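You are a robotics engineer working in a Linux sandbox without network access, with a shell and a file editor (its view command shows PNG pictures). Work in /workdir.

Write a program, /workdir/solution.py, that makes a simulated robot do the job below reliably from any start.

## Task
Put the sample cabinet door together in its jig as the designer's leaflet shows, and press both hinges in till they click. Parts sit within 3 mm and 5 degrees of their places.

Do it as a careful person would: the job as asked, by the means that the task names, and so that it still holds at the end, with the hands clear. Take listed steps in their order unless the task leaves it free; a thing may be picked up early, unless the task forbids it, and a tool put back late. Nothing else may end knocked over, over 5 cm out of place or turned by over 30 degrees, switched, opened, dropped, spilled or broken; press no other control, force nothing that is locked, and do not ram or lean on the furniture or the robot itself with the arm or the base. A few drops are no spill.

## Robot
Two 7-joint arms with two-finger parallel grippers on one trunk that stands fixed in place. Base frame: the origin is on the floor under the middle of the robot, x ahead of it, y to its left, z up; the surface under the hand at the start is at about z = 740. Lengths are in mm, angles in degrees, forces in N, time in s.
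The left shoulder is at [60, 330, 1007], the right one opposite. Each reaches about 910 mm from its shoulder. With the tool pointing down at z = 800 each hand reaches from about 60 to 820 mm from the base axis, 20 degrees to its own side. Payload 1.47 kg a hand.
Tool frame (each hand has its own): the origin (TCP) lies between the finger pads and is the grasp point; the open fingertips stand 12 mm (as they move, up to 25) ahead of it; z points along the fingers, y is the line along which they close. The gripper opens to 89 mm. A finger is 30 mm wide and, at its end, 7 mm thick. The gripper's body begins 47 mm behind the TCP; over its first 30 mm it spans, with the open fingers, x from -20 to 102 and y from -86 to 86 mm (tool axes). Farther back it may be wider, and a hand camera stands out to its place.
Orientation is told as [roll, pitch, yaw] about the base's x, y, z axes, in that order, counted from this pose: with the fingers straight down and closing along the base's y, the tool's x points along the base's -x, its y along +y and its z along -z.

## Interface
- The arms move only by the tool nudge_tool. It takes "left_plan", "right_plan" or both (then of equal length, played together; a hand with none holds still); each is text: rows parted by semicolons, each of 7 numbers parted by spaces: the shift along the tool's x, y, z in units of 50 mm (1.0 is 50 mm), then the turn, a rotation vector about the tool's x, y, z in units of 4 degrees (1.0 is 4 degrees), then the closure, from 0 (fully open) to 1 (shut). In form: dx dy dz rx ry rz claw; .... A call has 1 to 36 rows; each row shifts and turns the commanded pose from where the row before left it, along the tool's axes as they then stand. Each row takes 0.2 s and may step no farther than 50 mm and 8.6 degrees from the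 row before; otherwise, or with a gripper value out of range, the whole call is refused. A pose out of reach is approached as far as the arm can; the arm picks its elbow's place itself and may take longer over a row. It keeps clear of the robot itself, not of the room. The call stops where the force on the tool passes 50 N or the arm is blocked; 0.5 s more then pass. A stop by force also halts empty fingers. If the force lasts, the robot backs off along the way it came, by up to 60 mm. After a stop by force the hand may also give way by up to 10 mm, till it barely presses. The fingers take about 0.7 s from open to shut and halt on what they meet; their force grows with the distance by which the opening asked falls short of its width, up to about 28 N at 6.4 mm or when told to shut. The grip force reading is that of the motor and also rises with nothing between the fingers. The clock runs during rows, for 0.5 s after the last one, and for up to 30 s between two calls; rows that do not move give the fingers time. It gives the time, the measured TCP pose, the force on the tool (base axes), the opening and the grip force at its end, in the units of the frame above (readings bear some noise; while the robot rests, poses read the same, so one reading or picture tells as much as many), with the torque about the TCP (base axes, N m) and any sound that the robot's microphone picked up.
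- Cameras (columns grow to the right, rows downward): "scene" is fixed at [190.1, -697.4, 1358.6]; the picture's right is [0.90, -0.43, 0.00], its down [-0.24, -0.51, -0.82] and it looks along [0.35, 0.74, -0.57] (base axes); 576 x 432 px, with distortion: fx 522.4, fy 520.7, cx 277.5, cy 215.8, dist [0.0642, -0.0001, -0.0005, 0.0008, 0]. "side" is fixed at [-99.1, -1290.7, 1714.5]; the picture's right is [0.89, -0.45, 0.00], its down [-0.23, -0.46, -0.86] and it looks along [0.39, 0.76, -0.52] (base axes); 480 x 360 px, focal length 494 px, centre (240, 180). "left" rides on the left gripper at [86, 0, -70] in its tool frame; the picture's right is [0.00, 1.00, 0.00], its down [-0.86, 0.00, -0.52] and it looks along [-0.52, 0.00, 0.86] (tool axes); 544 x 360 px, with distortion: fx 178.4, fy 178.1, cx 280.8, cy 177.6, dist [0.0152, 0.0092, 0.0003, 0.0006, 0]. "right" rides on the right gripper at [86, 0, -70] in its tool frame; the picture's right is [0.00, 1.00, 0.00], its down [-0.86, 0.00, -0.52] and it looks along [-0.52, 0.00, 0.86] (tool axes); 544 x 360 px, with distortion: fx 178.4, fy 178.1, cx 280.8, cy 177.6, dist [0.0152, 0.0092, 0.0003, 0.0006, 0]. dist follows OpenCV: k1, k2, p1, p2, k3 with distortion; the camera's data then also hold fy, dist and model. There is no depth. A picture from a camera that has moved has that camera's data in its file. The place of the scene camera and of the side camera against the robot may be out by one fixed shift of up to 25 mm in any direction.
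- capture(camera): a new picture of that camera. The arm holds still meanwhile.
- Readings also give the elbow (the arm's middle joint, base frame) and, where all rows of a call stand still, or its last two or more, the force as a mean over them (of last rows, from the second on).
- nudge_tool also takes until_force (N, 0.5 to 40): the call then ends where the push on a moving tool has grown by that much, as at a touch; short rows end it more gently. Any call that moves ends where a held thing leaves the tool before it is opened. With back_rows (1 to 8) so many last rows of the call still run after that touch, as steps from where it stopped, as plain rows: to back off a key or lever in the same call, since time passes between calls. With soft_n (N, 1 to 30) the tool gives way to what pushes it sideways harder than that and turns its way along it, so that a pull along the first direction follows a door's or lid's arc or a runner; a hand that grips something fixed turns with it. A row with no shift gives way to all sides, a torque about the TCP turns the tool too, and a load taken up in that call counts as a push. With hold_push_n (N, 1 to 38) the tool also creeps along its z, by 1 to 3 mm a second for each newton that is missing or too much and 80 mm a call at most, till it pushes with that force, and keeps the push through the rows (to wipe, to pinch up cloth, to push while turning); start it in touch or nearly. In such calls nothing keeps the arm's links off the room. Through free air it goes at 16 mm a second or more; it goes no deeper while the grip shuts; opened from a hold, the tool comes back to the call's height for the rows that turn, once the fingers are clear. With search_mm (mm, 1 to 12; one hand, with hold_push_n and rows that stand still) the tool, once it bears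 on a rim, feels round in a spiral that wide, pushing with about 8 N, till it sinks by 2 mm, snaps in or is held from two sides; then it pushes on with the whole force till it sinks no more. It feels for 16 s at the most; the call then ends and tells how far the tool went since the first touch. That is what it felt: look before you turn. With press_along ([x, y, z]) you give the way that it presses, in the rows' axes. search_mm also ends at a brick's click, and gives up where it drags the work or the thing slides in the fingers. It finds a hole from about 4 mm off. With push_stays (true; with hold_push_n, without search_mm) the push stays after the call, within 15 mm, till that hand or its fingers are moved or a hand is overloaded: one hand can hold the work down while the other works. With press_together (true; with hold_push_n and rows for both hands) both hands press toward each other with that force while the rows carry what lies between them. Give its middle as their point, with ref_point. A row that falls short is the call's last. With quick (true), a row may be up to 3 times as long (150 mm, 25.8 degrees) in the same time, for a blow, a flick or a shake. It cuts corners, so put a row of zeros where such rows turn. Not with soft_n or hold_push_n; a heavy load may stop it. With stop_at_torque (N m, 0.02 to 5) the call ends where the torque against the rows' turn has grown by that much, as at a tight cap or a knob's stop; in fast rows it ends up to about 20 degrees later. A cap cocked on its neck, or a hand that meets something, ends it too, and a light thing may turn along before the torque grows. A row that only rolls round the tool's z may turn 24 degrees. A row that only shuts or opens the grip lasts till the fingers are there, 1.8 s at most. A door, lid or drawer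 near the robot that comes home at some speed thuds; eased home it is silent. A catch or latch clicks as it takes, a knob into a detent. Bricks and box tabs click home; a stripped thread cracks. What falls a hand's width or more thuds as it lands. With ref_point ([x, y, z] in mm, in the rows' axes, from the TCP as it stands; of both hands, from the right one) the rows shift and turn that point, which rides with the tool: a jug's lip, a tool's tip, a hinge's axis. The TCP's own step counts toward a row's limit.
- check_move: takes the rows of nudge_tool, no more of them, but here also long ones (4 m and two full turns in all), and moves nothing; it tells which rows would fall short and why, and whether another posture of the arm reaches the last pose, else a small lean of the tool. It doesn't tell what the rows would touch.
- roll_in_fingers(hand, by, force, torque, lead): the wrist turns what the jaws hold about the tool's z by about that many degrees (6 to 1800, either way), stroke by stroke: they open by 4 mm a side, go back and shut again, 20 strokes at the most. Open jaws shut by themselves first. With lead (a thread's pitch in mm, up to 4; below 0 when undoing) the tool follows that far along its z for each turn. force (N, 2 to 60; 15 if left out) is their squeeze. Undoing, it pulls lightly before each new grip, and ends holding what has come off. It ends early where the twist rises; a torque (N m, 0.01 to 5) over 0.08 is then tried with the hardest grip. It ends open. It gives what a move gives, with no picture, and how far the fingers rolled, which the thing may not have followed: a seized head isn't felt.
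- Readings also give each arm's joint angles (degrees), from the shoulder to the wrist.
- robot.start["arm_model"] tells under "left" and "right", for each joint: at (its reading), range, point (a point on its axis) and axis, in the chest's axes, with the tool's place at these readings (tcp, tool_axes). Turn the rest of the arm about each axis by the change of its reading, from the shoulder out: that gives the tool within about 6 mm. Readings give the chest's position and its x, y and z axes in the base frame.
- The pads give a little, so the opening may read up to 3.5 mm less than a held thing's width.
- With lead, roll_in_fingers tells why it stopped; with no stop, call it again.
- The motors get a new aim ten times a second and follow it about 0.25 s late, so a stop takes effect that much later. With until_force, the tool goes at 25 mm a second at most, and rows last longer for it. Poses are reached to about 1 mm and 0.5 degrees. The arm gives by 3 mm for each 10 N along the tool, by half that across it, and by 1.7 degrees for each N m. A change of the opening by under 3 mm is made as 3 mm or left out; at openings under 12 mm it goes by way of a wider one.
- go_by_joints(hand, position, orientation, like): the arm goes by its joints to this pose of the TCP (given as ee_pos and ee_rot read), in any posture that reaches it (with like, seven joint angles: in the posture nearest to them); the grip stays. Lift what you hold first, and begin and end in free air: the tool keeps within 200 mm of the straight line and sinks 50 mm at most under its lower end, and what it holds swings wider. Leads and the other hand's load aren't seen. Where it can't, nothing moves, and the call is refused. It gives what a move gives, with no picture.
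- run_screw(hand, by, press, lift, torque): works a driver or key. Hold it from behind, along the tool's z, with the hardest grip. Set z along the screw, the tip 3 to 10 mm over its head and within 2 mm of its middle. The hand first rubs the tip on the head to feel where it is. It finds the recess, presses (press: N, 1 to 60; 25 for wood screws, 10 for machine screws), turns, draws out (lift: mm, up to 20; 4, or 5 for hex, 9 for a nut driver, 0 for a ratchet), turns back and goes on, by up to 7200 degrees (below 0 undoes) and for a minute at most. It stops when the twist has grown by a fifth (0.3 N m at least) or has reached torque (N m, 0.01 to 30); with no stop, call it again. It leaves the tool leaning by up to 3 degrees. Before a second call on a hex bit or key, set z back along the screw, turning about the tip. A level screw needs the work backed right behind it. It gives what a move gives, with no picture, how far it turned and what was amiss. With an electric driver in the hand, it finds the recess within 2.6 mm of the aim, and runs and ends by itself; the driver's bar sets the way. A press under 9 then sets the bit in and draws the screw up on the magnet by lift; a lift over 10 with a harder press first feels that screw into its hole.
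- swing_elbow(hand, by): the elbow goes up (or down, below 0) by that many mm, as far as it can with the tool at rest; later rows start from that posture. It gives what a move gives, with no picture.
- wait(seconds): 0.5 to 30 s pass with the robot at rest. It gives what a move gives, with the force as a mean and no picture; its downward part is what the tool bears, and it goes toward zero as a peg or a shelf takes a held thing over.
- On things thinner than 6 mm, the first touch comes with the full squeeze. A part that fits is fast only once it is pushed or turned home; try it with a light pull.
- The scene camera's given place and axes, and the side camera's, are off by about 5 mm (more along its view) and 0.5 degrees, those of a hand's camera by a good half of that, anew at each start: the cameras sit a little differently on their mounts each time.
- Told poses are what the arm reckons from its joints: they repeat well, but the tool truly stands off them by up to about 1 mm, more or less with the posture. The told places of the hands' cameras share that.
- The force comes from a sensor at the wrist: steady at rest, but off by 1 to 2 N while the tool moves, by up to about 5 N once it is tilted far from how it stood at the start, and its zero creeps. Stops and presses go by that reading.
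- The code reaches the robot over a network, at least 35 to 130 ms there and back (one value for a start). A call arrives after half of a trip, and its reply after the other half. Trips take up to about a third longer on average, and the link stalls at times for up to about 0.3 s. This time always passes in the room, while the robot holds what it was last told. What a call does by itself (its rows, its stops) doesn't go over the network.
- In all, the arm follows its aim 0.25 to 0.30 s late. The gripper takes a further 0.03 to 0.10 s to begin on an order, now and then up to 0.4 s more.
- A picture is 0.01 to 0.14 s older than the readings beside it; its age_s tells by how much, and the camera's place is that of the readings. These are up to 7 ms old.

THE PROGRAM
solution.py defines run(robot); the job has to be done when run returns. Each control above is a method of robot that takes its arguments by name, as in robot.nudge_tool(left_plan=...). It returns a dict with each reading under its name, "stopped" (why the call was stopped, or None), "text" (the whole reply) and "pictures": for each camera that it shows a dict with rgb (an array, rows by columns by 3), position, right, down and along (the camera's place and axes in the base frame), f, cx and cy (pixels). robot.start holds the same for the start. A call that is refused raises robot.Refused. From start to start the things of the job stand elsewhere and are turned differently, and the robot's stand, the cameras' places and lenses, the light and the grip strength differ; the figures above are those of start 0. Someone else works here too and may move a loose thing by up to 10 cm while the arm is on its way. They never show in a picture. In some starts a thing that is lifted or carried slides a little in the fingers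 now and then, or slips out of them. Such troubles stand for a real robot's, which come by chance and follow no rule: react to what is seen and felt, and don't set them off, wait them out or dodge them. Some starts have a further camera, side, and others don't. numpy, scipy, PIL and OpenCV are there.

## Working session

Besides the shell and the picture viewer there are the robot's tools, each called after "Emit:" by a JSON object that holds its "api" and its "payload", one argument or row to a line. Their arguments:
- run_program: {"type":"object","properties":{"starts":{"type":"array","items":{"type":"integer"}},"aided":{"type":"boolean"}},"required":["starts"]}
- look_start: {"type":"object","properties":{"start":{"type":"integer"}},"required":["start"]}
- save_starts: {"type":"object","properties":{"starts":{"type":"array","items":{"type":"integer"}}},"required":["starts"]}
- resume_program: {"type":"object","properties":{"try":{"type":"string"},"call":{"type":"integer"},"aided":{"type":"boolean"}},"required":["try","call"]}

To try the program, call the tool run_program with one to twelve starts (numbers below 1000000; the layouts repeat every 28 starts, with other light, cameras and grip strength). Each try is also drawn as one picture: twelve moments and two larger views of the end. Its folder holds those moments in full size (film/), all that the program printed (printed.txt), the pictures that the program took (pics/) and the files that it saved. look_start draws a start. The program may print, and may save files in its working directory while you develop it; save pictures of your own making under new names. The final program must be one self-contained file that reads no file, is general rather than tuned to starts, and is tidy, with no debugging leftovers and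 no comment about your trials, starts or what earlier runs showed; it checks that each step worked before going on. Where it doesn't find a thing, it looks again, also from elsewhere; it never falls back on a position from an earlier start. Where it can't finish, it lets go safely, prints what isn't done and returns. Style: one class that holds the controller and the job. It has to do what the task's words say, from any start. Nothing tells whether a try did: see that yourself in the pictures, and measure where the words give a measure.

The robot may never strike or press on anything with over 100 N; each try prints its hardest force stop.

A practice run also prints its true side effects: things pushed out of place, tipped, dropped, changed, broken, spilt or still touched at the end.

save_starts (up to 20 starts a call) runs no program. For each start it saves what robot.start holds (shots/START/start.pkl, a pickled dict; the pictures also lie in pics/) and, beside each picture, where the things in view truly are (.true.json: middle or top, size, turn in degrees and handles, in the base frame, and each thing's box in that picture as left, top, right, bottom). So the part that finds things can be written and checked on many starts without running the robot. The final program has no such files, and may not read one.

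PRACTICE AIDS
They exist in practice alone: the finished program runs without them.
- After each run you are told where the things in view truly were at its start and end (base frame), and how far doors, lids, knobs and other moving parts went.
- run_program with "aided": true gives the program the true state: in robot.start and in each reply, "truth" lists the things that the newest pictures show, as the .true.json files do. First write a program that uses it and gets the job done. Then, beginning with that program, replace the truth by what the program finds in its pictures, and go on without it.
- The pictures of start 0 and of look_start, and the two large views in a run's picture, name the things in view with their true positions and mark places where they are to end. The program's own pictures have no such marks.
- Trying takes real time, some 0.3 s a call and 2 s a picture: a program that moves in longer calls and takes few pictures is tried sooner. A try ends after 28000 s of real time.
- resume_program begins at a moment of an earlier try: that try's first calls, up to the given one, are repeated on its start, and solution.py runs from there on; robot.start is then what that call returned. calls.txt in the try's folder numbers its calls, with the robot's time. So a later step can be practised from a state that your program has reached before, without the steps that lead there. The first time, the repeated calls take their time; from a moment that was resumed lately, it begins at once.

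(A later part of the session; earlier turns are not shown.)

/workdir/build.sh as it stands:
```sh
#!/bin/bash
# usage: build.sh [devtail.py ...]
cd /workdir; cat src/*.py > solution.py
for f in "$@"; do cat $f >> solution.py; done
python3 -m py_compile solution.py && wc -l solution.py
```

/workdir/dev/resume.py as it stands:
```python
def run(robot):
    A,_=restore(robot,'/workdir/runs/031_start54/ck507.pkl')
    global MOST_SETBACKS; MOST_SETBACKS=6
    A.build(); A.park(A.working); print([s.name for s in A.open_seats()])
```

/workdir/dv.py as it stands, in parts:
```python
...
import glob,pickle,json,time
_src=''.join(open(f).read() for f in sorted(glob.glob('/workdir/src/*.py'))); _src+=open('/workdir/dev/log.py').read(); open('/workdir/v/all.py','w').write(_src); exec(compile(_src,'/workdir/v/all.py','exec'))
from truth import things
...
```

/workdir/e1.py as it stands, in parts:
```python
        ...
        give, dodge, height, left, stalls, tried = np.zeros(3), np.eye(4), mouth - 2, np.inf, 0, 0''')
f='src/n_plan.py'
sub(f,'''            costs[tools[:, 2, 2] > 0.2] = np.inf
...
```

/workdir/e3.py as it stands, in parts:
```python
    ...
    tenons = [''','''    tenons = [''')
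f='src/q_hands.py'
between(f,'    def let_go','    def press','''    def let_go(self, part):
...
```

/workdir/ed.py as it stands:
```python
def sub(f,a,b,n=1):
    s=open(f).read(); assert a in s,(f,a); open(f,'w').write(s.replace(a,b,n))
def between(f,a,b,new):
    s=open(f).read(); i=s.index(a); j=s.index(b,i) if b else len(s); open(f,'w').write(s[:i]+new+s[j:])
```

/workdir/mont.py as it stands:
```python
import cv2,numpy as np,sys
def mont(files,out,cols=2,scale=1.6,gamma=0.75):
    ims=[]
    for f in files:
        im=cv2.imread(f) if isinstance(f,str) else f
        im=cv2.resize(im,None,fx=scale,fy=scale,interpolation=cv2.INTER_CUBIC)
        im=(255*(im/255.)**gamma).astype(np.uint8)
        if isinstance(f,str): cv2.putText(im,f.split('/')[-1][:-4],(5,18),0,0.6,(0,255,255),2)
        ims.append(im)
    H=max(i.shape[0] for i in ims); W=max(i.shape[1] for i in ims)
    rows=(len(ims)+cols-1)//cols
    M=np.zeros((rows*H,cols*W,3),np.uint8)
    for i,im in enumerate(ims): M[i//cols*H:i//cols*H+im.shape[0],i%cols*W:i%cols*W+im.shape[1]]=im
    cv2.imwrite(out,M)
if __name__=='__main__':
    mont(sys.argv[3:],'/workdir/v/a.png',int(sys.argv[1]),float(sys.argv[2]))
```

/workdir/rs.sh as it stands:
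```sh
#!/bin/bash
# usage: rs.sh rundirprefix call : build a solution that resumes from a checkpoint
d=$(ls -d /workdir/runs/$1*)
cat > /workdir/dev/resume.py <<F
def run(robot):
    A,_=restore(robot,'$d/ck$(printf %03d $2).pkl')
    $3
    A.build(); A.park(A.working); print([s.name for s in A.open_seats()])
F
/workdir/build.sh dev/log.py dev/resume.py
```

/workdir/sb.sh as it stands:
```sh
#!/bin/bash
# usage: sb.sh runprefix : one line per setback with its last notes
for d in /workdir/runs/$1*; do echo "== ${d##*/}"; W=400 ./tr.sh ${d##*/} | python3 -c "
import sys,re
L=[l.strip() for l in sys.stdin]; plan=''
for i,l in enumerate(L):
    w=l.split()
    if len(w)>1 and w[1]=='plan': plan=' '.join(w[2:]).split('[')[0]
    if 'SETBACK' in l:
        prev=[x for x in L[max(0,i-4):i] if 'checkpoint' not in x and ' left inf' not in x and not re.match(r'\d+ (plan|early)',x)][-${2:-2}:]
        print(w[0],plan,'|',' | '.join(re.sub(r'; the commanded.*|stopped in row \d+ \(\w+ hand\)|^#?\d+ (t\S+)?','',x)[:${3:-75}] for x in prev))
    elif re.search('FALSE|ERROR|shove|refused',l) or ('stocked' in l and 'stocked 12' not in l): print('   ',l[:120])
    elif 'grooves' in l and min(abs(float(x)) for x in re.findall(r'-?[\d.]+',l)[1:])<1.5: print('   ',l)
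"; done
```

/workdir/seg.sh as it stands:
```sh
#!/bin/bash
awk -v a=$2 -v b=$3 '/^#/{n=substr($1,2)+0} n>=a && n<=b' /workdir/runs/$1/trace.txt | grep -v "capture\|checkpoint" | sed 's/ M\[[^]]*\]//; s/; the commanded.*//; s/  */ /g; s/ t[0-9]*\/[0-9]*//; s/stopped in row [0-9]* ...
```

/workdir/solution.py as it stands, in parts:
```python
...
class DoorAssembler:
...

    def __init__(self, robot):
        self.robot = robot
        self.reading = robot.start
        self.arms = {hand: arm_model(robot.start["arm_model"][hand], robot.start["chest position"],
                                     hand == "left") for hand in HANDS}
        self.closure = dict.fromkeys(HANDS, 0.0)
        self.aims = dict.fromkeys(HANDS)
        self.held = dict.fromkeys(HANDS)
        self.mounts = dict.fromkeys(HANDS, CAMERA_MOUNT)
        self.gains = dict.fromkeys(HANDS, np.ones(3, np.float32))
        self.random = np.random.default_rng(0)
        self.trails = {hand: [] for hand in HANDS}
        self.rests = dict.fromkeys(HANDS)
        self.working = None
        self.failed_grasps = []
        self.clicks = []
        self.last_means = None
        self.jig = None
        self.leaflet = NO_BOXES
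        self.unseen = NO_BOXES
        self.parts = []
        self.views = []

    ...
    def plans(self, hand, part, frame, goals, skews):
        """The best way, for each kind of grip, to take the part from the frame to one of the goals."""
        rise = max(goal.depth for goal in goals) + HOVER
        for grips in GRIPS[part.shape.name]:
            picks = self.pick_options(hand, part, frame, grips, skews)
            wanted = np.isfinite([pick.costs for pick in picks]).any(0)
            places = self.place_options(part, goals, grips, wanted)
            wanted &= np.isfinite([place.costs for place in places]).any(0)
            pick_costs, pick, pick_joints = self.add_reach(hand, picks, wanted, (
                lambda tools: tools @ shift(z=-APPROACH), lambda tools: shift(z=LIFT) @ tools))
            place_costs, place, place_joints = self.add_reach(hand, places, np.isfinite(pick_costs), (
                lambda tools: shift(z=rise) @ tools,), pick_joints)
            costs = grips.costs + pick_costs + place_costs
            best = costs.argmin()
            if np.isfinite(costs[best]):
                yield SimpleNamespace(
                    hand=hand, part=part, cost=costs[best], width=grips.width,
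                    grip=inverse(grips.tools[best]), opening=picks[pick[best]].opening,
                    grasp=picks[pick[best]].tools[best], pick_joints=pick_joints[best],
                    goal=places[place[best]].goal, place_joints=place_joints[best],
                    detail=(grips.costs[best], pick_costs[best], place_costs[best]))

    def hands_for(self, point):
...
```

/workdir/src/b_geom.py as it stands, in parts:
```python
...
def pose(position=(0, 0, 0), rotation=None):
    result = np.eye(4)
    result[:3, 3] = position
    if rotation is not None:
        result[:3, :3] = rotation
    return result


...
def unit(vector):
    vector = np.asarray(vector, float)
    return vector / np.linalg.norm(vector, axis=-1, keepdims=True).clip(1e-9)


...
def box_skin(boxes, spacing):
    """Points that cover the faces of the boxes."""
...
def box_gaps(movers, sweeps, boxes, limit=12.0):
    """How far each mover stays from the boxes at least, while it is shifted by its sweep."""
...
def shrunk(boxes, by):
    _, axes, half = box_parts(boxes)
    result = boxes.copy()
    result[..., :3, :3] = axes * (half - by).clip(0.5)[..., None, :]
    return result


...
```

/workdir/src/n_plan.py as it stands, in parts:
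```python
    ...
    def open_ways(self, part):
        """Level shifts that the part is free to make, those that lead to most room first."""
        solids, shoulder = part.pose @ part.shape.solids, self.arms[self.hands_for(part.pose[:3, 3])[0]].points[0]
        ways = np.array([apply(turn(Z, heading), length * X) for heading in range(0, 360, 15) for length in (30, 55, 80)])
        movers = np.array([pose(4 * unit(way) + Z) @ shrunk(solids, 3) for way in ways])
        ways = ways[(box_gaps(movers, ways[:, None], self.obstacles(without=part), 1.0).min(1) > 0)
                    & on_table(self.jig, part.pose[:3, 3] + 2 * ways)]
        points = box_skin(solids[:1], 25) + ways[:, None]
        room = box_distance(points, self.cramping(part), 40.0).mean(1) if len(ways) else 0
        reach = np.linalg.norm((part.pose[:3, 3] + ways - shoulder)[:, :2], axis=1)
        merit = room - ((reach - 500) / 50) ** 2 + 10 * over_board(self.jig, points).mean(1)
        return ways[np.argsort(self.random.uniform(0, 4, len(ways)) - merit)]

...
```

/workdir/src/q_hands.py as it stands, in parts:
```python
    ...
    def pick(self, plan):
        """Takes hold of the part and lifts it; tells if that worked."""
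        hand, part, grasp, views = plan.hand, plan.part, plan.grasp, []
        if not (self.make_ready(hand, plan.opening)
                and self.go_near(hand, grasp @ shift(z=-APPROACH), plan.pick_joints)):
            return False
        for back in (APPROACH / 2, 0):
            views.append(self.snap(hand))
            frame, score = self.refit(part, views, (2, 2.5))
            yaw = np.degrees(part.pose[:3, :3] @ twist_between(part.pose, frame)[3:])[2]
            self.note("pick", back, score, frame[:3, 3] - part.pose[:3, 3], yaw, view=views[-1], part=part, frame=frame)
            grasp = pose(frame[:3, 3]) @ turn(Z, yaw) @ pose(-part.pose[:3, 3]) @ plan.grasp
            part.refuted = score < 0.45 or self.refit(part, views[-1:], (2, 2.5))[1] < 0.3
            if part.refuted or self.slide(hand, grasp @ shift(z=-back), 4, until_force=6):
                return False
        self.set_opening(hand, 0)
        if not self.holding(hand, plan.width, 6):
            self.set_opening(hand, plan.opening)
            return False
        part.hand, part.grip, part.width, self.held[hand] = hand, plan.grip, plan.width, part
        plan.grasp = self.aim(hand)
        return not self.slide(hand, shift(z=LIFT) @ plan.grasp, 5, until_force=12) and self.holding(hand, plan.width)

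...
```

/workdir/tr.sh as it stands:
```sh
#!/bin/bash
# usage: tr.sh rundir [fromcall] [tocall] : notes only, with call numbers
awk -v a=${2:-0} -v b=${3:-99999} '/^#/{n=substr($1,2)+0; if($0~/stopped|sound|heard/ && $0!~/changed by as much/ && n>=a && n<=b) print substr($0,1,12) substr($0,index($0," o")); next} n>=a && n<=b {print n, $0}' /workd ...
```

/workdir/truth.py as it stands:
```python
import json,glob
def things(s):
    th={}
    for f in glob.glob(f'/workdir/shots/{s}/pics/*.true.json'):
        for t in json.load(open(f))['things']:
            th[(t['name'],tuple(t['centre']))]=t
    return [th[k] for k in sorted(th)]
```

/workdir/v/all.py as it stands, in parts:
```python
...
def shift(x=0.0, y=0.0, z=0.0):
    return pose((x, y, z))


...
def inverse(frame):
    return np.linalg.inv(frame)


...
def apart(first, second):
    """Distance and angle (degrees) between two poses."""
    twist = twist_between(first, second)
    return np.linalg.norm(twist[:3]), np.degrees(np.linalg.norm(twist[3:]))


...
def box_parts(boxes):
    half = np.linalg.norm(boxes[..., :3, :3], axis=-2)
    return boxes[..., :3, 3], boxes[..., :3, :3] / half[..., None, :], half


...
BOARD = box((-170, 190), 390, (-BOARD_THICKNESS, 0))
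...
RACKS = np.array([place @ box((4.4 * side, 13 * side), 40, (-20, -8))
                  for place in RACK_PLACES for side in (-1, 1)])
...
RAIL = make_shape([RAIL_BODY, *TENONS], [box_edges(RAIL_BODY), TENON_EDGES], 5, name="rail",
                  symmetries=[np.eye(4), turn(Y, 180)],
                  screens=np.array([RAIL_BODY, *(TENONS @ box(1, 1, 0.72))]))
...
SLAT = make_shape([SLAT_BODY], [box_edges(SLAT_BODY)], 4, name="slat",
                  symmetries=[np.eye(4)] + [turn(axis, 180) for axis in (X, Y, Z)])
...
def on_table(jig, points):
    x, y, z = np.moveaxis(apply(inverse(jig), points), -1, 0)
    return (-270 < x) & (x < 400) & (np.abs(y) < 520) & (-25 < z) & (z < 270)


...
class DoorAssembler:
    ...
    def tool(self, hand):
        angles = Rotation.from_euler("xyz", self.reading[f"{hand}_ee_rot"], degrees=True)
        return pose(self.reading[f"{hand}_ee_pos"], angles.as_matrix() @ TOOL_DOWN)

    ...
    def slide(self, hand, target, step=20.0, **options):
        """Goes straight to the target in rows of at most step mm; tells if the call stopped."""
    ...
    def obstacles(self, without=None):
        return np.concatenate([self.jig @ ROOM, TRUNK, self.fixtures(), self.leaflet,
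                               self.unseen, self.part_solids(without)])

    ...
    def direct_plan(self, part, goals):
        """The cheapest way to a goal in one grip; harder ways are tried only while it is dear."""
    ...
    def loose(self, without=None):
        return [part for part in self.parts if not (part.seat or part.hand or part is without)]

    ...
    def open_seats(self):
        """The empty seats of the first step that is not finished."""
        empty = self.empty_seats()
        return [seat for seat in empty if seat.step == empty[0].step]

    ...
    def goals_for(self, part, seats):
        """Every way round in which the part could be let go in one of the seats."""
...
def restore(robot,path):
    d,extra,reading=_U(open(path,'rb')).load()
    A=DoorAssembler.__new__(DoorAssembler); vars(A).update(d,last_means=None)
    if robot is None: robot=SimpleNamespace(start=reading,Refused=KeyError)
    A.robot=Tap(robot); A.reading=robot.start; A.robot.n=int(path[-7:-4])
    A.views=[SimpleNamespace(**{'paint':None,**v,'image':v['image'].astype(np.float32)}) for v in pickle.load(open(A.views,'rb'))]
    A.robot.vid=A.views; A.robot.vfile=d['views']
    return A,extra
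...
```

```bash
cd /workdir && sed -n 123,130p src/b_geom.py; cat > /tmp/e.py <<'E'
import sys; sys.path.insert(0,'/workdir')
from ed import *
between('src/n_plan.py','        movers = np.array([pose(4 * unit(way) + Z)','        points = box_skin(solids[:1], 25)','''        ways = ways[on_table(self.jig, part.pose[:3, 3] + 2 * ways)]
        starts = np.array([pose(4 * unit(way) + Z) for way in ways]).reshape(-1, 1, 4, 4)
        free = sum(box_gaps(starts @ shrunk(solids, play), ways[:, None], self.obstacles(without=part), 1.0).min(1) > 0
                   for play in (3, 7))
        ways, free = ways[free > 0], free[free > 0]
''')
sub('src/n_plan.py','''        merit = room - ((reach''','''        merit = 30 * free + room - ((reach''')
E
python3 /tmp/e.py; grep -n "def open_ways" -A18 src/n_plan.py; cat > t7.py <<'E'
exec(open('dv.py').read())
for ck in ('284','323','363','403'):
    A,_=restore(None,f'runs/035_start62/ck{ck}.pkl')
    part=[p for p in A.loose() if p.shape is RAIL][0]
    print(A.open_ways(part).round().tolist())
E
python3 t7.py
```

```text
def shrunk(boxes, by):
    _, axes, half = box_parts(boxes)
    result = boxes.copy()
    result[..., :3, :3] = axes * (half - by).clip(0.5)[..., None, :]
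    return result


def hidden(eye, points, boxes, grow=0.0):
127:    def open_ways(self, part):
128-        """Level shifts that the part is free to make, those that lead to most room first."""
129-        solids, shoulder = part.pose @ part.shape.solids, self.arms[self.hands_for(part.pose[:3, 3])[0]].points[0]
130-        ways = np.array([apply(turn(Z, heading), length * X) for heading in range(0, 360, 15) for length in (30, 55, 80)])
131-        ways = ways[on_table(self.jig, part.pose[:3, 3] + 2 * ways)]
132-        starts = np.array([pose(4 * unit(way) + Z) for way in ways]).reshape(-1, 1, 4, 4)
133-        free = sum(box_gaps(starts @ shrunk(solids, play), ways[:, None], self.obstacles(without=part), 1.0).min(1) > 0
134-                   for play in (3, 7))
135-        ways, free = ways[free > 0], free[free > 0]
136-        points = box_skin(solids[:1], 25) + ways[:, None]
137-        room = box_distance(points, self.cramping(part), 40.0).mean(1) if len(ways) else 0
138-        reach = np.linalg.norm((part.pose[:3, 3] + ways - shoulder)[:, :2], axis=1)
139-        merit = 30 * free + room - ((reach - 500) / 50) ** 2 + 10 * over_board(self.jig, points).mean(1)
140-        return ways[np.argsort(self.random.uniform(0, 4, len(ways)) - merit)]
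141-
142-    def resting_places(self, hand, part):
143-        """For each heading, a free and handy place where the part could lie on the board."""
144-        shape, shoulder = part.shape, self.arms[hand].points[0]
145-        flat = np.eye(4) if shape is STILE else turn(Y, 90)
[[0.0, 80.0, 0.0], [0.0, 55.0, 0.0], [-0.0, -30.0, 0.0], [14.0, -53.0, 0.0], [8.0, -29.0, 0.0], [-0.0, -55.0, 0.0], [0.0, 30.0, 0.0], [8.0, 29.0, 0.0], [-0.0, -80.0, 0.0]]
[[0.0, 80.0, 0.0], [14.0, -53.0, 0.0], [0.0, 55.0, 0.0], [0.0, 30.0, 0.0], [-0.0, -30.0, 0.0], [-0.0, -80.0, 0.0], [8.0, -29.0, 0.0], [-0.0, -55.0, 0.0], [8.0, 29.0, 0.0]]
[[0.0, 80.0, 0.0], [0.0, 55.0, 0.0], [8.0, -29.0, 0.0], [0.0, 30.0, 0.0], [14.0, -53.0, 0.0], [-0.0, -30.0, 0.0], [-0.0, -55.0, 0.0], [8.0, 29.0, 0.0], [-0.0, -80.0, 0.0]]
[[0.0, 80.0, 0.0], [0.0, 55.0, 0.0], [0.0, 30.0, 0.0], [14.0, -53.0, 0.0], [-0.0, -30.0, 0.0], [8.0, 29.0, 0.0], [-0.0, -55.0, 0.0], [-0.0, -80.0, 0.0], [8.0, -29.0, 0.0]]
```

```bash
cd /workdir && ./rs.sh 035_start62 284 "global MOST_SETBACKS; MOST_SETBACKS=7"; ls runs/035_start65/ck6* runs/035_start68/ck6* runs/035_start77/ck5*
```

```text
2581 solution.py
runs/035_start65/ck633.pkl
runs/035_start65/ck644.pkl
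runs/035_start65/ck673.pkl
runs/035_start68/ck613.pkl
runs/035_start68/ck683.pkl
runs/035_start77/ck503.pkl
runs/035_start77/ck534.pkl
```

Emit:
{"api": "resume_program", "payload": {
  "try": "035_start62",
  "call": 284,
  "aided": true
}}

```text
start 62: the program ran to its end; ended at 1332 s after 470 calls; force stops 0; side effects: none; picture: runs/036_start62/film.png
truly, at the start (base frame, mm): end rail middle [512.0, -364.0, 771.0], turned -103.0 degrees; middle rail middle [685.0, -103.0, 760.0], turned -96.0 degrees; end rail middle [712.0, -222.0, 760.0], turned 26.0 degrees; beadboard slat middle [435.0, 330.0, 769.0], turned -90.0 degrees; beadboard slat middle [543.0, 330.0, 769.0], turned -90.0 degrees; beadboard slat middle [705.0, 330.0, 769.0], turned -90.0 degrees; beadboard slat middle [489.0, 330.0, 769.0], turned -90.0 degrees; beadboard slat middle [597.0, 330.0, 769.0], turned -90.0 degrees; beadboard slat middle [651.0, 330.0, 769.0], turned -90.0 degrees; hinge stile middle [445.0, 20.0, 771.0], turned -89.0 degrees; barrel hinge middle [721.0, -315.0, 756.0], turned -112.0 degrees; barrel hinge middle [643.0, -381.0, 747.0], turned -94.0 degrees; knob stile middle [550.0, 20.0, 771.0], turned -90.0 degrees; door kit board middle [575.0, 20.0, 756.0], turned -90.0 degrees
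truly, at the end (base frame, mm): end rail middle [565.0, 198.0, 847.0], turned -90.0 degrees; middle rail middle [565.0, 21.0, 847.0], turned 90.0 degrees; end rail middle [566.0, -157.0, 847.0], turned 90.0 degrees; beadboard slat middle [565.0, 109.0, 886.0], turned -90.0 degrees; beadboard slat middle [565.0, 110.0, 846.0], turned -90.0 degrees; beadboard slat middle [565.0, 110.0, 806.0], turned -90.0 degrees; beadboard slat middle [566.0, -67.0, 806.0], turned -90.0 degrees; beadboard slat middle [566.0, -67.0, 886.0], turned -90.0 degrees; beadboard slat middle [566.0, -68.0, 846.0], turned -90.0 degrees; hinge stile middle [565.0, 21.0, 923.0], turned -90.0 degrees; barrel hinge middle [565.0, 151.0, 947.0], turned 169.0 degrees; barrel hinge middle [566.0, -109.0, 947.0], turned 146.0 degrees
[]
```

```bash
cd /workdir; ./sb.sh 036 1 70; cat > /tmp/fix.txt <<'E'
E
./rs.sh 035_start68 613 "global MOST_SETBACKS; MOST_SETBACKS=5; [(p.signs.fill(0), A.study(p,p.views)) for p in A.loose() if p.shape is SLAT]"
```

```text
== 036_start62
    296 shove push rail [0. 80. 0.] left
299  | shove push rail [0. 80. 0.] left
    333 shove drag rail [7.76 28.98 0. ] left
341  | press 2.74 [-1.5 -1. 7.2]
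    374 FALSE rail [624. 417. 773.] 3.69
2581 solution.py
```

Emit:
{"api": "resume_program", "payload": {
  "try": "035_start68",
  "call": 613,
  "aided": true
}}

```text
start 68: the program ran to its end; ended at 1509 s after 239 calls; force stops 0; side effects: none; picture: runs/037_start68/film.png
truly, at the start (base frame, mm): end rail middle [507.0, -117.0, 760.0], turned 177.0 degrees; middle rail middle [456.0, -184.0, 755.0], turned -149.0 degrees; end rail middle [815.0, -100.0, 760.0], turned -121.0 degrees; beadboard slat middle [535.0, 330.0, 769.0], turned -90.0 degrees; beadboard slat middle [643.0, 330.0, 769.0], turned -90.0 degrees; beadboard slat middle [805.0, 330.0, 769.0], turned -90.0 degrees; beadboard slat middle [589.0, 330.0, 769.0], turned -90.0 degrees; beadboard slat middle [697.0, 330.0, 769.0], turned -90.0 degrees; beadboard slat middle [751.0, 330.0, 769.0], turned -90.0 degrees; hinge stile middle [545.0, 20.0, 771.0], turned -89.0 degrees; barrel hinge middle [513.0, -415.0, 747.0], turned -93.0 degrees; barrel hinge middle [712.0, -273.0, 756.0], turned 101.0 degrees
truly, at the end (base frame, mm): end rail middle [664.0, 198.0, 847.0], turned -90.0 degrees; middle rail middle [665.0, 20.0, 847.0], turned -90.0 degrees; end rail middle [665.0, -157.0, 847.0], turned 91.0 degrees; beadboard slat middle [484.0, 328.0, 750.0], turned -88.0 degrees; beadboard slat middle [665.0, 110.0, 806.0], turned -90.0 degrees; beadboard slat middle [664.0, 110.0, 846.0], turned -90.0 degrees; beadboard slat middle [691.0, -55.0, 820.0], turned 140.0 degrees; beadboard slat middle [664.0, -69.0, 846.0], turned -90.0 degrees; beadboard slat middle [665.0, -69.0, 806.0], turned 90.0 degrees; hinge stile middle [579.0, 29.0, 771.0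], turned -90.0 degrees; barrel hinge middle [513.0, -415.0, 747.0], turned -93.0 degrees; barrel hinge middle [712.0, -273.0, 756.0], turned 101.0 degrees
truly, parts that move: drink can ring pull turns from 0 (shut) to 100 (open) degrees: -0 at the start, -0 to -0 on the way, -0 at the end
['the teal slat of row 3']
```

```bash
cd /workdir && W=200 ./tr.sh 037_start68 | grep -v "in seat\|early\|jig moved\|checkpoint\|stocked" | head -70
```

```text
 plan left slat the teal slat of row 3 12.57 [3.02 1.8 7.75] 20 40.00 [1. -0. -0. -22.79 12.17 -0. ] [0.95 0. ]
618 pick 40.00 0.76 [-1.31 -2.43 -4.7 ] -4.35
620 pick 0 0.79 [-1.48 -3.37 -4.25] -3.90
621 left inf
621 SETBACK
667 stock [('hinge stile', ([579., 29., 772.]), ([0., 0.])), ('slat', ([485., 329., 749.]), ([0.94, 0. ])), ('hinge', ([513., -415., 746.]), ([0., 0.])), ('hinge', ([712., -273., 755.]), ([0., 0.]))]
667 FALSE slat [665. -68. 885.] 38.87
667 plan left slat the teal slat of row 3 14.34 [3.02 3.61 7.71] 20 40.00 [1. -0. 0. -22.79 -12.17 0. ] [0.94 0. ]
673 pick 40.00 0.94 [0.27 -0.47 -2.33] -0.99
675 pick 0 0.93 [0.33 -0.7 -2.14] -0.87
676 left inf
676 SETBACK
719 stock [('hinge stile', ([579., 29., 772.]), ([0., 0.])), ('slat', ([485., 330., 749.]), ([1.9, 0. ])), ('hinge', ([513., -415., 746.]), ([0., 0.])), ('hinge', ([712., -273., 755.]), ([0., 0.]))]
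719 FALSE slat [665. -68. 885.] 38.92
719 plan left slat the teal slat of row 3 15.83 [5.13 3.76 6.94] 20 40.00 [1. -0. 0. -23.19 -36.5 0. ] [1.9 0. ]
725 pick 40.00 0.96 [1.49 -0.14 -1.49] -0.99
727 pick 0 0.90 [1.29 -0.26 -1.31] -1.12
728 left inf
728 SETBACK
770 stock [('hinge stile', ([579., 30., 772.]), ([0., 0.])), ('slat', ([691., -55., 819.]), ([0. , 0.88])), ('hinge', ([513., -415., 746.]), ([0., 0.])), ('hinge', ([712., -273., 755.]), ([0., 0.]))]
770 FALSE slat [665. -68. 885.] 39.11
770 plan
770 SETBACK
810 stock [('hinge stile', ([579., 29., 772.]), ([0., 0.])), ('slat', ([691., -56., 819.]), ([0. , 1.76])), ('hinge', ([513., -415., 747.]), ([0., 0.])), ('hinge', ([712., -273., 755.]), ([0., 0.]))]
810 FALSE slat [665. -68. 885.] 39.08
810 plan
810 SETBACK
850 stock [('hinge stile', ([579., 29., 772.]), ([0., 0.])), ('slat', ([691., -55., 819.]), ([0. , 2.65])), ('hinge', ([513., -415., 746.]), ([0., 0.])), ('hinge', ([712., -273., 755.]), ([0., 0.]))]
850 FALSE slat [665. -68. 885.] 39.13
```

View /workdir/runs/037_start68/film.png

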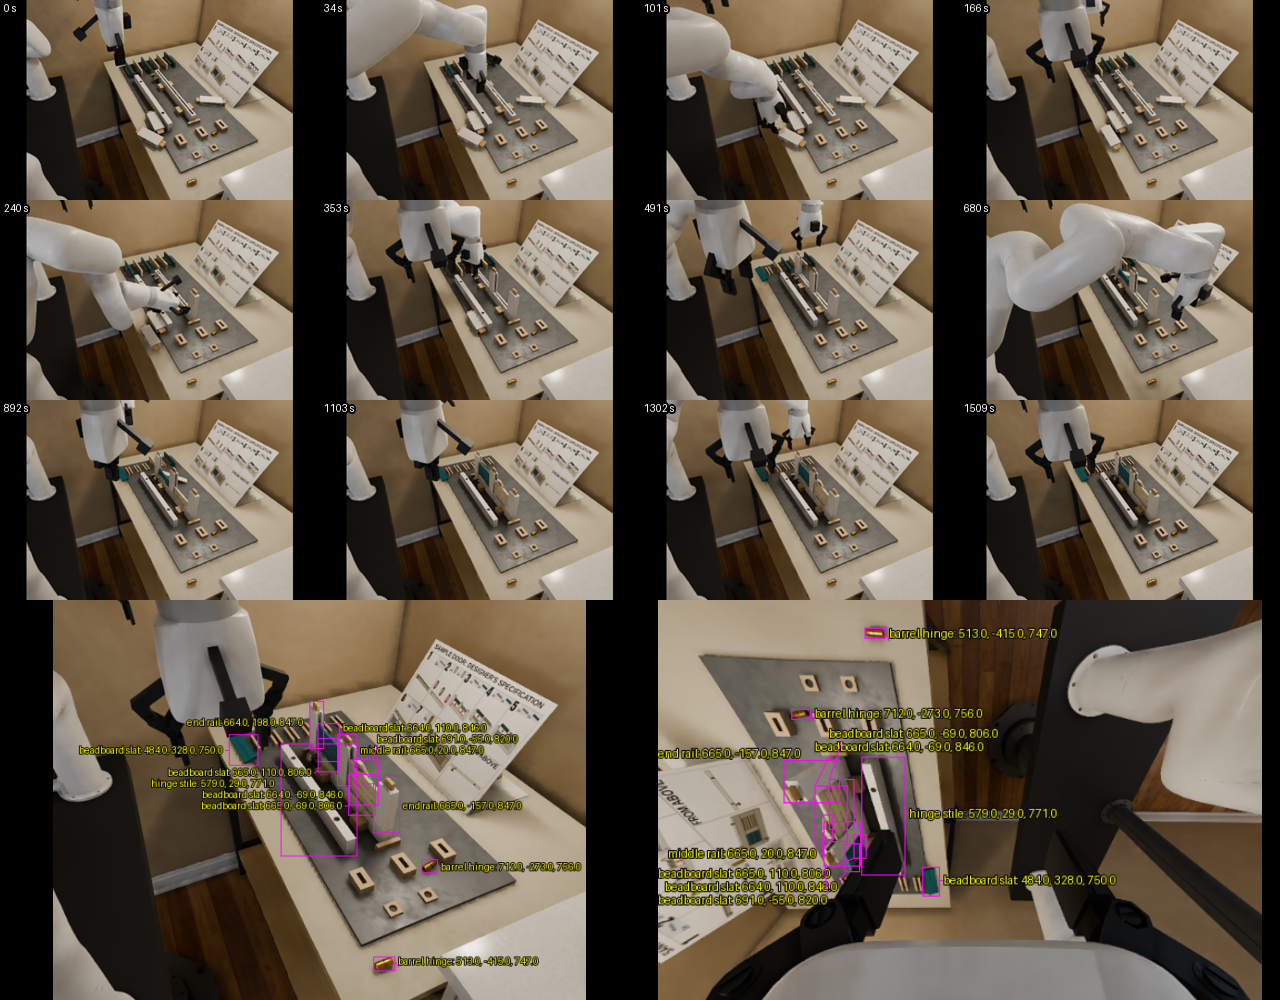

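```bash
cd /workdir && ./seg.sh 037_start68 617 622 | cut -c1-200; ./seg.sh 037_start68 672 677 | cut -c1-200;./seg.sh 037_start68 724 729 | cut -c1-200; python3 mont.py 2 0.7 runs/037_start68/n618_pick.jpg runs/037_start68/n620_pick.jpg runs/037_start68/n675_pick.jpg runs/037_start68/n727_pick.jpg; cat > t7.py <<'E'
exec(open('dv.py').read())
for ck in ('667','719'):
    A,_=restore(None,f'runs/037_start68/ck{ck}.pkl')
    part=[p for p in A.loose() if p.shape is SLAT][0]
    print((inverse(A.jig)@part.pose)[:3].round(2)); 
    pl=A.direct_plan(part,A.goals_for(part,A.open_seats())); print((inverse(A.jig)@pl.grasp)[:3].round(2),pl.opening,pl.detail)
print(box_parts(BOARD), box_parts(RACKS)[0][:3], box_parts(RACKS)[2][:1])
E
python3 t7.py
```

```text
#617 go_by left p[458.4, 346.9, 848.2] F[-1.3, -0.8, -1.1] o52.0 [ -2 -10 0 155 2 19 -88] dq 2
 > pick 40.00 0.76 [-1.31 -2.43 -4.7 ] -4.35
#619 nudge left u6 p[469.0, 346.5, 806.0] F[-1.0, -0.4, -1.1] o52.0
 > pick 0 0.79 [-1.48 -3.37 -4.25] -3.90
#621 nudge left u6 p[479.5, 345.2, 770.1] F[-1.4, -0.4, 0.0] o52.0 STOP
 > left inf
 > SETBACK
#622 nudge left p[478.4, 344.8, 906.7] F[-1.1, -0.5, -1.0] o52.0
#672 go_by left p[455.8, 317.2, 847.4] F[-1.3, -0.2, -1.0] o52.0 [ 7 -10 -6 157 -5 17 98] dq 1
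 > pick 40.00 0.94 [ 0.27 -0.47 -2.33] -0.99
#674 nudge left u6 p[467.4, 317.0, 807.7] F[-1.2, -0.4, -1.1] o52.0
 > pick 0 0.93 [ 0.33 -0.7 -2.14] -0.87
#676 nudge left u6 p[478.8, 316.2, 770.6] F[-1.1, 0.1, -0.5] o52.0 STOP
 > left inf
 > SETBACK
#677 nudge left p[477.7, 316.6, 907.0] F[-1.3, -0.3, -1.0] o52.0
#724 go_by left p[457.7, 285.5, 848.2] F[-1.5, -0.5, -1.1] o64.0 [ -2 -9 10 155 -15 20 128] dq 1
 > pick 40.00 0.96 [ 1.49 -0.14 -1.49] -0.99
#726 nudge left u6 p[468.9, 288.1, 807.7] F[-1.7, -0.4, -1.5] o64.0
 > pick 0 0.90 [ 1.29 -0.26 -1.31] -1.12
#728 nudge left u6 p[480.1, 291.2, 770.0] F[-1.2, -0.5, -0.6] o64.0 STOP
 > left inf
 > SETBACK
#729 nudge left p[479.3, 290.9, 905.8] F[-1.7, -0.4, -1.3] o64.0
[[   0.29   -0.03    0.96 -179.17]
 [   0.      1.      0.03  309.1 ]
 [  -0.96   -0.01    0.29    1.62]]
[[  -0.03    0.96    0.29 -185.37]
 [   1.      0.03    0.    296.89]
 [  -0.01    0.29   -0.96   23.53]] 52.0 (3.0184144168962352, 3.606837469998191, 7.710502950210244)
[[   0.29   -0.03    0.96 -179.54]
 [   0.      1.      0.04  309.47]
 [  -0.96   -0.01    0.29    0.99]]
[[  -0.29    0.91    0.28 -184.84]
 [   0.96    0.28    0.08  271.43]
 [  -0.01    0.29   -0.96   23.54]] 64.12901491364823 (5.1311680440771354, 3.761343835249754, 6.938503463390278)
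(array([10. ,  0. , -4.5]), array([[1., 0., 0.],
       [0., 1., 0.],
       [0., 0., 1.]]), array([180. , 390. ,   4.5])) [[-138.7  310.     6. ]
 [-121.3  310.     6. ]
 [ -84.7  310.     6. ]] [[ 4.3 40.   6. ]]
```

View /workdir/v/a.png

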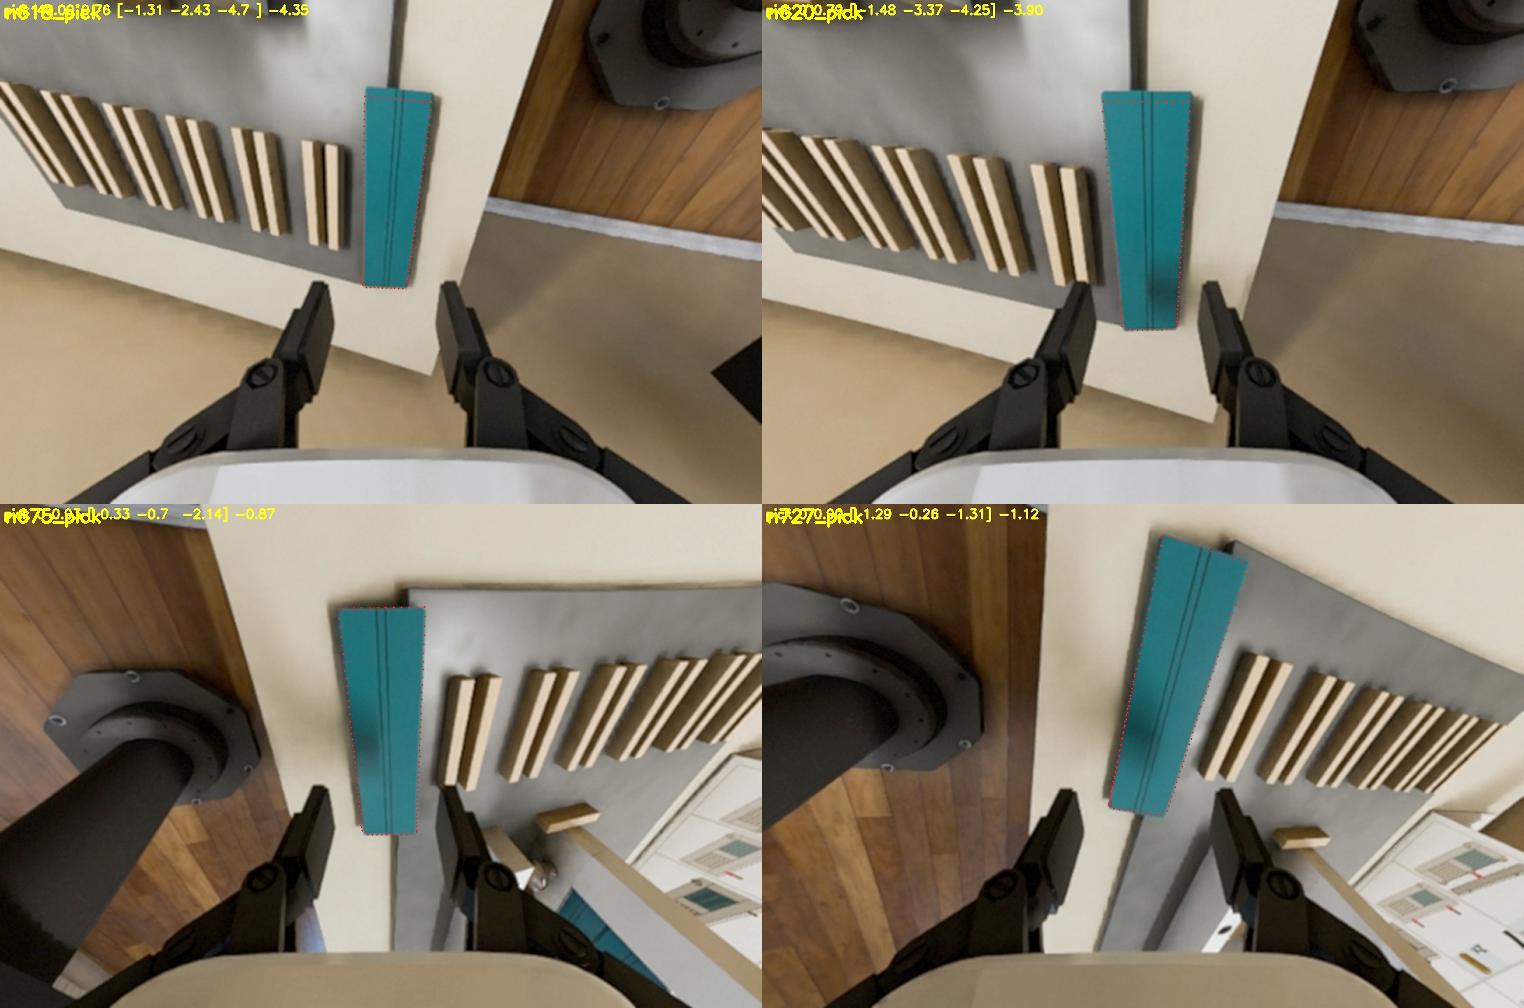

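```bash
cd /workdir && cat > /tmp/e.py <<'E'
import sys; sys.path.insert(0,'/workdir')
from ed import *
sub('src/q_hands.py','''            if part.refuted or self.slide(hand, grasp @ shift(z=-back), 4, until_force=6):
                return False
''','''            if part.refuted:
                return False
            if self.slide(hand, grasp @ shift(z=-back), 4, until_force=6):
                if apart(self.tool(hand), grasp)[0] > 3:
                    return False
                self.slide(hand, self.tool(hand) @ shift(z=-2.5), 2)
''')
E
python3 /tmp/e.py; ./rs.sh 037_start68 667 "global MOST_SETBACKS, MOST_MOVES; MOST_SETBACKS=2; MOST_MOVES=2"
```

```text
2585 solution.py
```

Emit:
{"api": "resume_program", "payload": {
  "try": "037_start68",
  "call": 667,
  "aided": true
}}

```text
start 68: the program ran to its end; ended at 1258 s after 60 calls; force stops 0; side effects: none; picture: runs/038_start68/film.png
truly, at the start (base frame, mm): end rail middle [507.0, -117.0, 760.0], turned 177.0 degrees; middle rail middle [456.0, -184.0, 755.0], turned -149.0 degrees; end rail middle [815.0, -100.0, 760.0], turned -121.0 degrees; beadboard slat middle [535.0, 330.0, 769.0], turned -90.0 degrees; beadboard slat middle [643.0, 330.0, 769.0], turned -90.0 degrees; beadboard slat middle [805.0, 330.0, 769.0], turned -90.0 degrees; beadboard slat middle [589.0, 330.0, 769.0], turned -90.0 degrees; beadboard slat middle [697.0, 330.0, 769.0], turned -90.0 degrees; beadboard slat middle [751.0, 330.0, 769.0], turned -90.0 degrees; hinge stile middle [545.0, 20.0, 771.0], turned -89.0 degrees; barrel hinge middle [513.0, -415.0, 747.0], turned -93.0 degrees; barrel hinge middle [712.0, -273.0, 756.0], turned 101.0 degrees
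truly, at the end (base frame, mm): end rail middle [664.0, 198.0, 847.0], turned -90.0 degrees; middle rail middle [665.0, 20.0, 847.0], turned -90.0 degrees; end rail middle [665.0, -157.0, 847.0], turned 91.0 degrees; beadboard slat middle [665.0, 109.0, 886.0], turned 90.0 degrees; beadboard slat middle [665.0, 110.0, 806.0], turned -90.0 degrees; beadboard slat middle [664.0, 110.0, 846.0], turned -90.0 degrees; beadboard slat middle [691.0, -54.0, 820.0], turned 140.0 degrees; beadboard slat middle [664.0, -69.0, 846.0], turned -90.0 degrees; beadboard slat middle [665.0, -69.0, 806.0], turned 90.0 degrees; hinge stile middle [579.0, 29.0, 771.0], turned -90.0 degrees; barrel hinge middle [513.0, -415.0, 747.0], turned -93.0 degrees; barrel hinge middle [712.0, -273.0, 756.0], turned 101.0 degrees
truly, parts that move: drink can ring pull turns from 0 (shut) to 100 (open) degrees: -0 at the start, -0 to -0 on the way, -0 at the end
['the hinge stile']
```

```bash
cd /workdir && cat > final.py <<'E'
"""Builds the clean solution.py from src/."""
import glob,re,ast
src=''.join(open(f).read() for f in sorted(glob.glob('/workdir/src/*.py')))
src=src.replace(''',
                    detail=(grips.costs[best], pick_costs[best], place_costs[best]))''',')')
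lines=[l for l in src.split('\n') if not re.match(r'\s*(self\.note\(|self\.mark\(\)|raw = views)',l)]
out='\n'.join(lines).rstrip('\n')+'\n'
out=re.sub(r'\n{4,}','\n\n\n',out)
tree=ast.parse(out)
for word in ('note','truth','detail','open(','pickle','debug','TODO'):
    for i,l in enumerate(out.split('\n')):
        if re.search(r'\b'+re.escape(word),l): print('LEFT',i+1,l.strip())
names=[n.id for n in ast.walk(tree) if isinstance(n,ast.Name) and isinstance(n.ctx,ast.Load)]+[n.attr for n in ast.walk(tree) if isinstance(n,ast.Attribute)]
for n in ast.walk(tree):
    if isinstance(n,ast.FunctionDef):
        if n.name not in names and n.name not in('__init__',): print('UNUSED def',n.name)
        loads={m.id for m in ast.walk(n) if isinstance(m,ast.Name) and isinstance(m.ctx,ast.Load)}
        for v in {m.id for m in ast.walk(n) if isinstance(m,ast.Name) and isinstance(m.ctx,ast.Store)}|{a.arg for a in n.args.args}:
            if v not in loads and v not in('_','self'): print('UNUSED var',n.name,v)
for n in tree.body:
    if isinstance(n,ast.Assign):
        for m in ast.walk(n):
            if isinstance(m,ast.Name) and isinstance(m.ctx,ast.Store) and m.id.isupper() and m.id not in names: print('UNUSED const',m.id)
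L=out.split('\n'); print(len(L),'lines; over 120:',[i+1 for i,l in enumerate(L) if len(l)>120],'over 110:',sum(len(l)>110 for l in L))
open('/workdir/solution.py','w').write(out)
E
python3 final.py
```

```text
LEFT 523 def make_shape(solids, edges, spacing, **details):
LEFT 527 "outline": lambda eye: samples, **details})
UNUSED const KNOB_STILE
2456 lines; over 120: [1782, 1881] over 110: 24
```

```bash
cd /workdir && grep -n KNOB_STILE src/*.py; awk 'length>110{print FILENAME":"FNR": "$0}' src/*.py | grep -v "self.note("
```

```text
src/e_shapes.py:30:KNOB_STILE_BODY = box(11, 200, (0, STILE_HEIGHT))
src/e_shapes.py:31:KNOB_STILE = make_shape([KNOB_STILE_BODY], [
src/e_shapes.py:32:    box_edges(KNOB_STILE_BODY, True), box_edges(box(4.5, 191.5, (0, STILE_HEIGHT)), True)], 5)
src/e_shapes.py:33:JIG = make_shape([KNOB_STILE_BODY, KNOB, *JIG_BLOCKS], [
src/e_shapes.py:34:    box_edges(solid, True) for solid in (KNOB_STILE_BODY, BOARD, *JIG_BLOCKS)], 6)
src/b_geom.py:115:                                  + [np.cross(axis, edges, axisb=1, axisc=1) for axis in np.eye(3, dtype=np.float32)])
src/f_find.py:192:     misfits = {name: (((features - mean) / spread) ** 2).sum(-1) for name, (mean, spread) in MATERIALS.items()}
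src/f_find.py:213:                                        depths=depths.reshape(own.shape), blue=np.log(image[..., 2].clip(0) + 8)))
src/f_find.py:355:     return [guesses[index] for index in np.argsort(np.negative(votes), kind="stable")[:150 if shape is HINGE else 40]]
src/g_grips.py:47:     turns = np.array([turn(axis, angle) @ pose(rotation=np.c_[side * np.cross(axis, along), side * axis, along])
src/g_grips.py:59:     costs = counts.max() / counts.clip(1) + ((centres / (25, 25, 45)) ** 2).sum(1) + ((3.7 - depths).clip(0) / 1.5) ** 2
src/g_grips.py:83:     costs = np.linalg.norm(tips[:, :3, 3] - points[0], axis=1) / 10 + np.degrees(np.arccos(-tips[:, 2, 2].clip(-1))) / 2
src/h_seats.py:41:     return make_seat(5, name, HINGE, "hinge", shift(0, y, DOOR_TOP + HINGE_PROUD - HINGE_LENGTH / 2), DOOR_TOP, guide)
src/m_control.py:139:         return np.where(room > 12, posture_cost(self.arms[hand], joints) + ((35 - room).clip(0) / 15) ** 2, np.inf)
src/m_control.py:196:             lengths = 15 + tolls[:, None] + tolls + np.linalg.norm((nodes[:, None] - nodes) * JOINT_WEIGHTS, axis=-1)
src/m_control.py:245:             joints, arrived = solve_joints(self.arms[hand], tools, np.tile(self.joints(hand), (len(tools), 1)))
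src/n_plan.py:129:         solids, shoulder = part.pose @ part.shape.solids, self.arms[self.hands_for(part.pose[:3, 3])[0]].points[0]
src/n_plan.py:130:         ways = np.array([apply(turn(Z, heading), length * X) for heading in range(0, 360, 15) for length in (30, 55, 80)])
src/n_plan.py:133:         free = sum(box_gaps(starts @ shrunk(solids, play), ways[:, None], self.obstacles(without=part), 1.0).min(1) > 0
src/n_plan.py:181:         cramped = np.concatenate([frame @ part.shape.solids for frame in [part.pose] + [goal.home for goal in goals]])
src/n_plan.py:198:         then.parts = [other for other in self.loose() if other is part or LAST_STEP[other.shape.name] > last.step] + [
src/o_handle.py:20:             turns = [turn(outward, lean) @ turn(Z, yaw) @ pose(rotation=TOOL_DOWN) @ pose(-CAMERA_MOUNT[:3, 3])
src/o_handle.py:26:                      & ~hidden(CAMERA_MOUNT[:3, 3], local.reshape(-1, 3), gripper_boxes(FULL_OPENING)[:-2], 2))
src/o_handle.py:28:             tools = tools[box_gaps(tools[:, None] @ gripper_sweep(FULL_OPENING, 0), 0, self.obstacles(), 16.0).min(1) > 15]
src/o_handle.py:94:         points = apply(self.held_pose(part) @ part.shape.solids[0], list(itertools.product((-1, 1), repeat=3)))
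src/q_hands.py:44:         return not self.slide(hand, shift(z=LIFT) @ plan.grasp, 5, until_force=12) and self.holding(hand, plan.width)
src/q_hands.py:50:         if not self.go_near(hand, shift(z=goal.depth + HOVER) @ goal.frame @ inverse(part.grip), plan.place_joints):
src/q_hands.py:202:         tools, costs = tip_poses(eye + sights * (first_hits(eye, sights, body)[0][:, None] - 2), (0, 15, 30, 45))
src/r_job.py:163:             elif len(self.parts) < len(SEATS) and any(seat.step > seats[0].step for seat in self.open_seats()):
```

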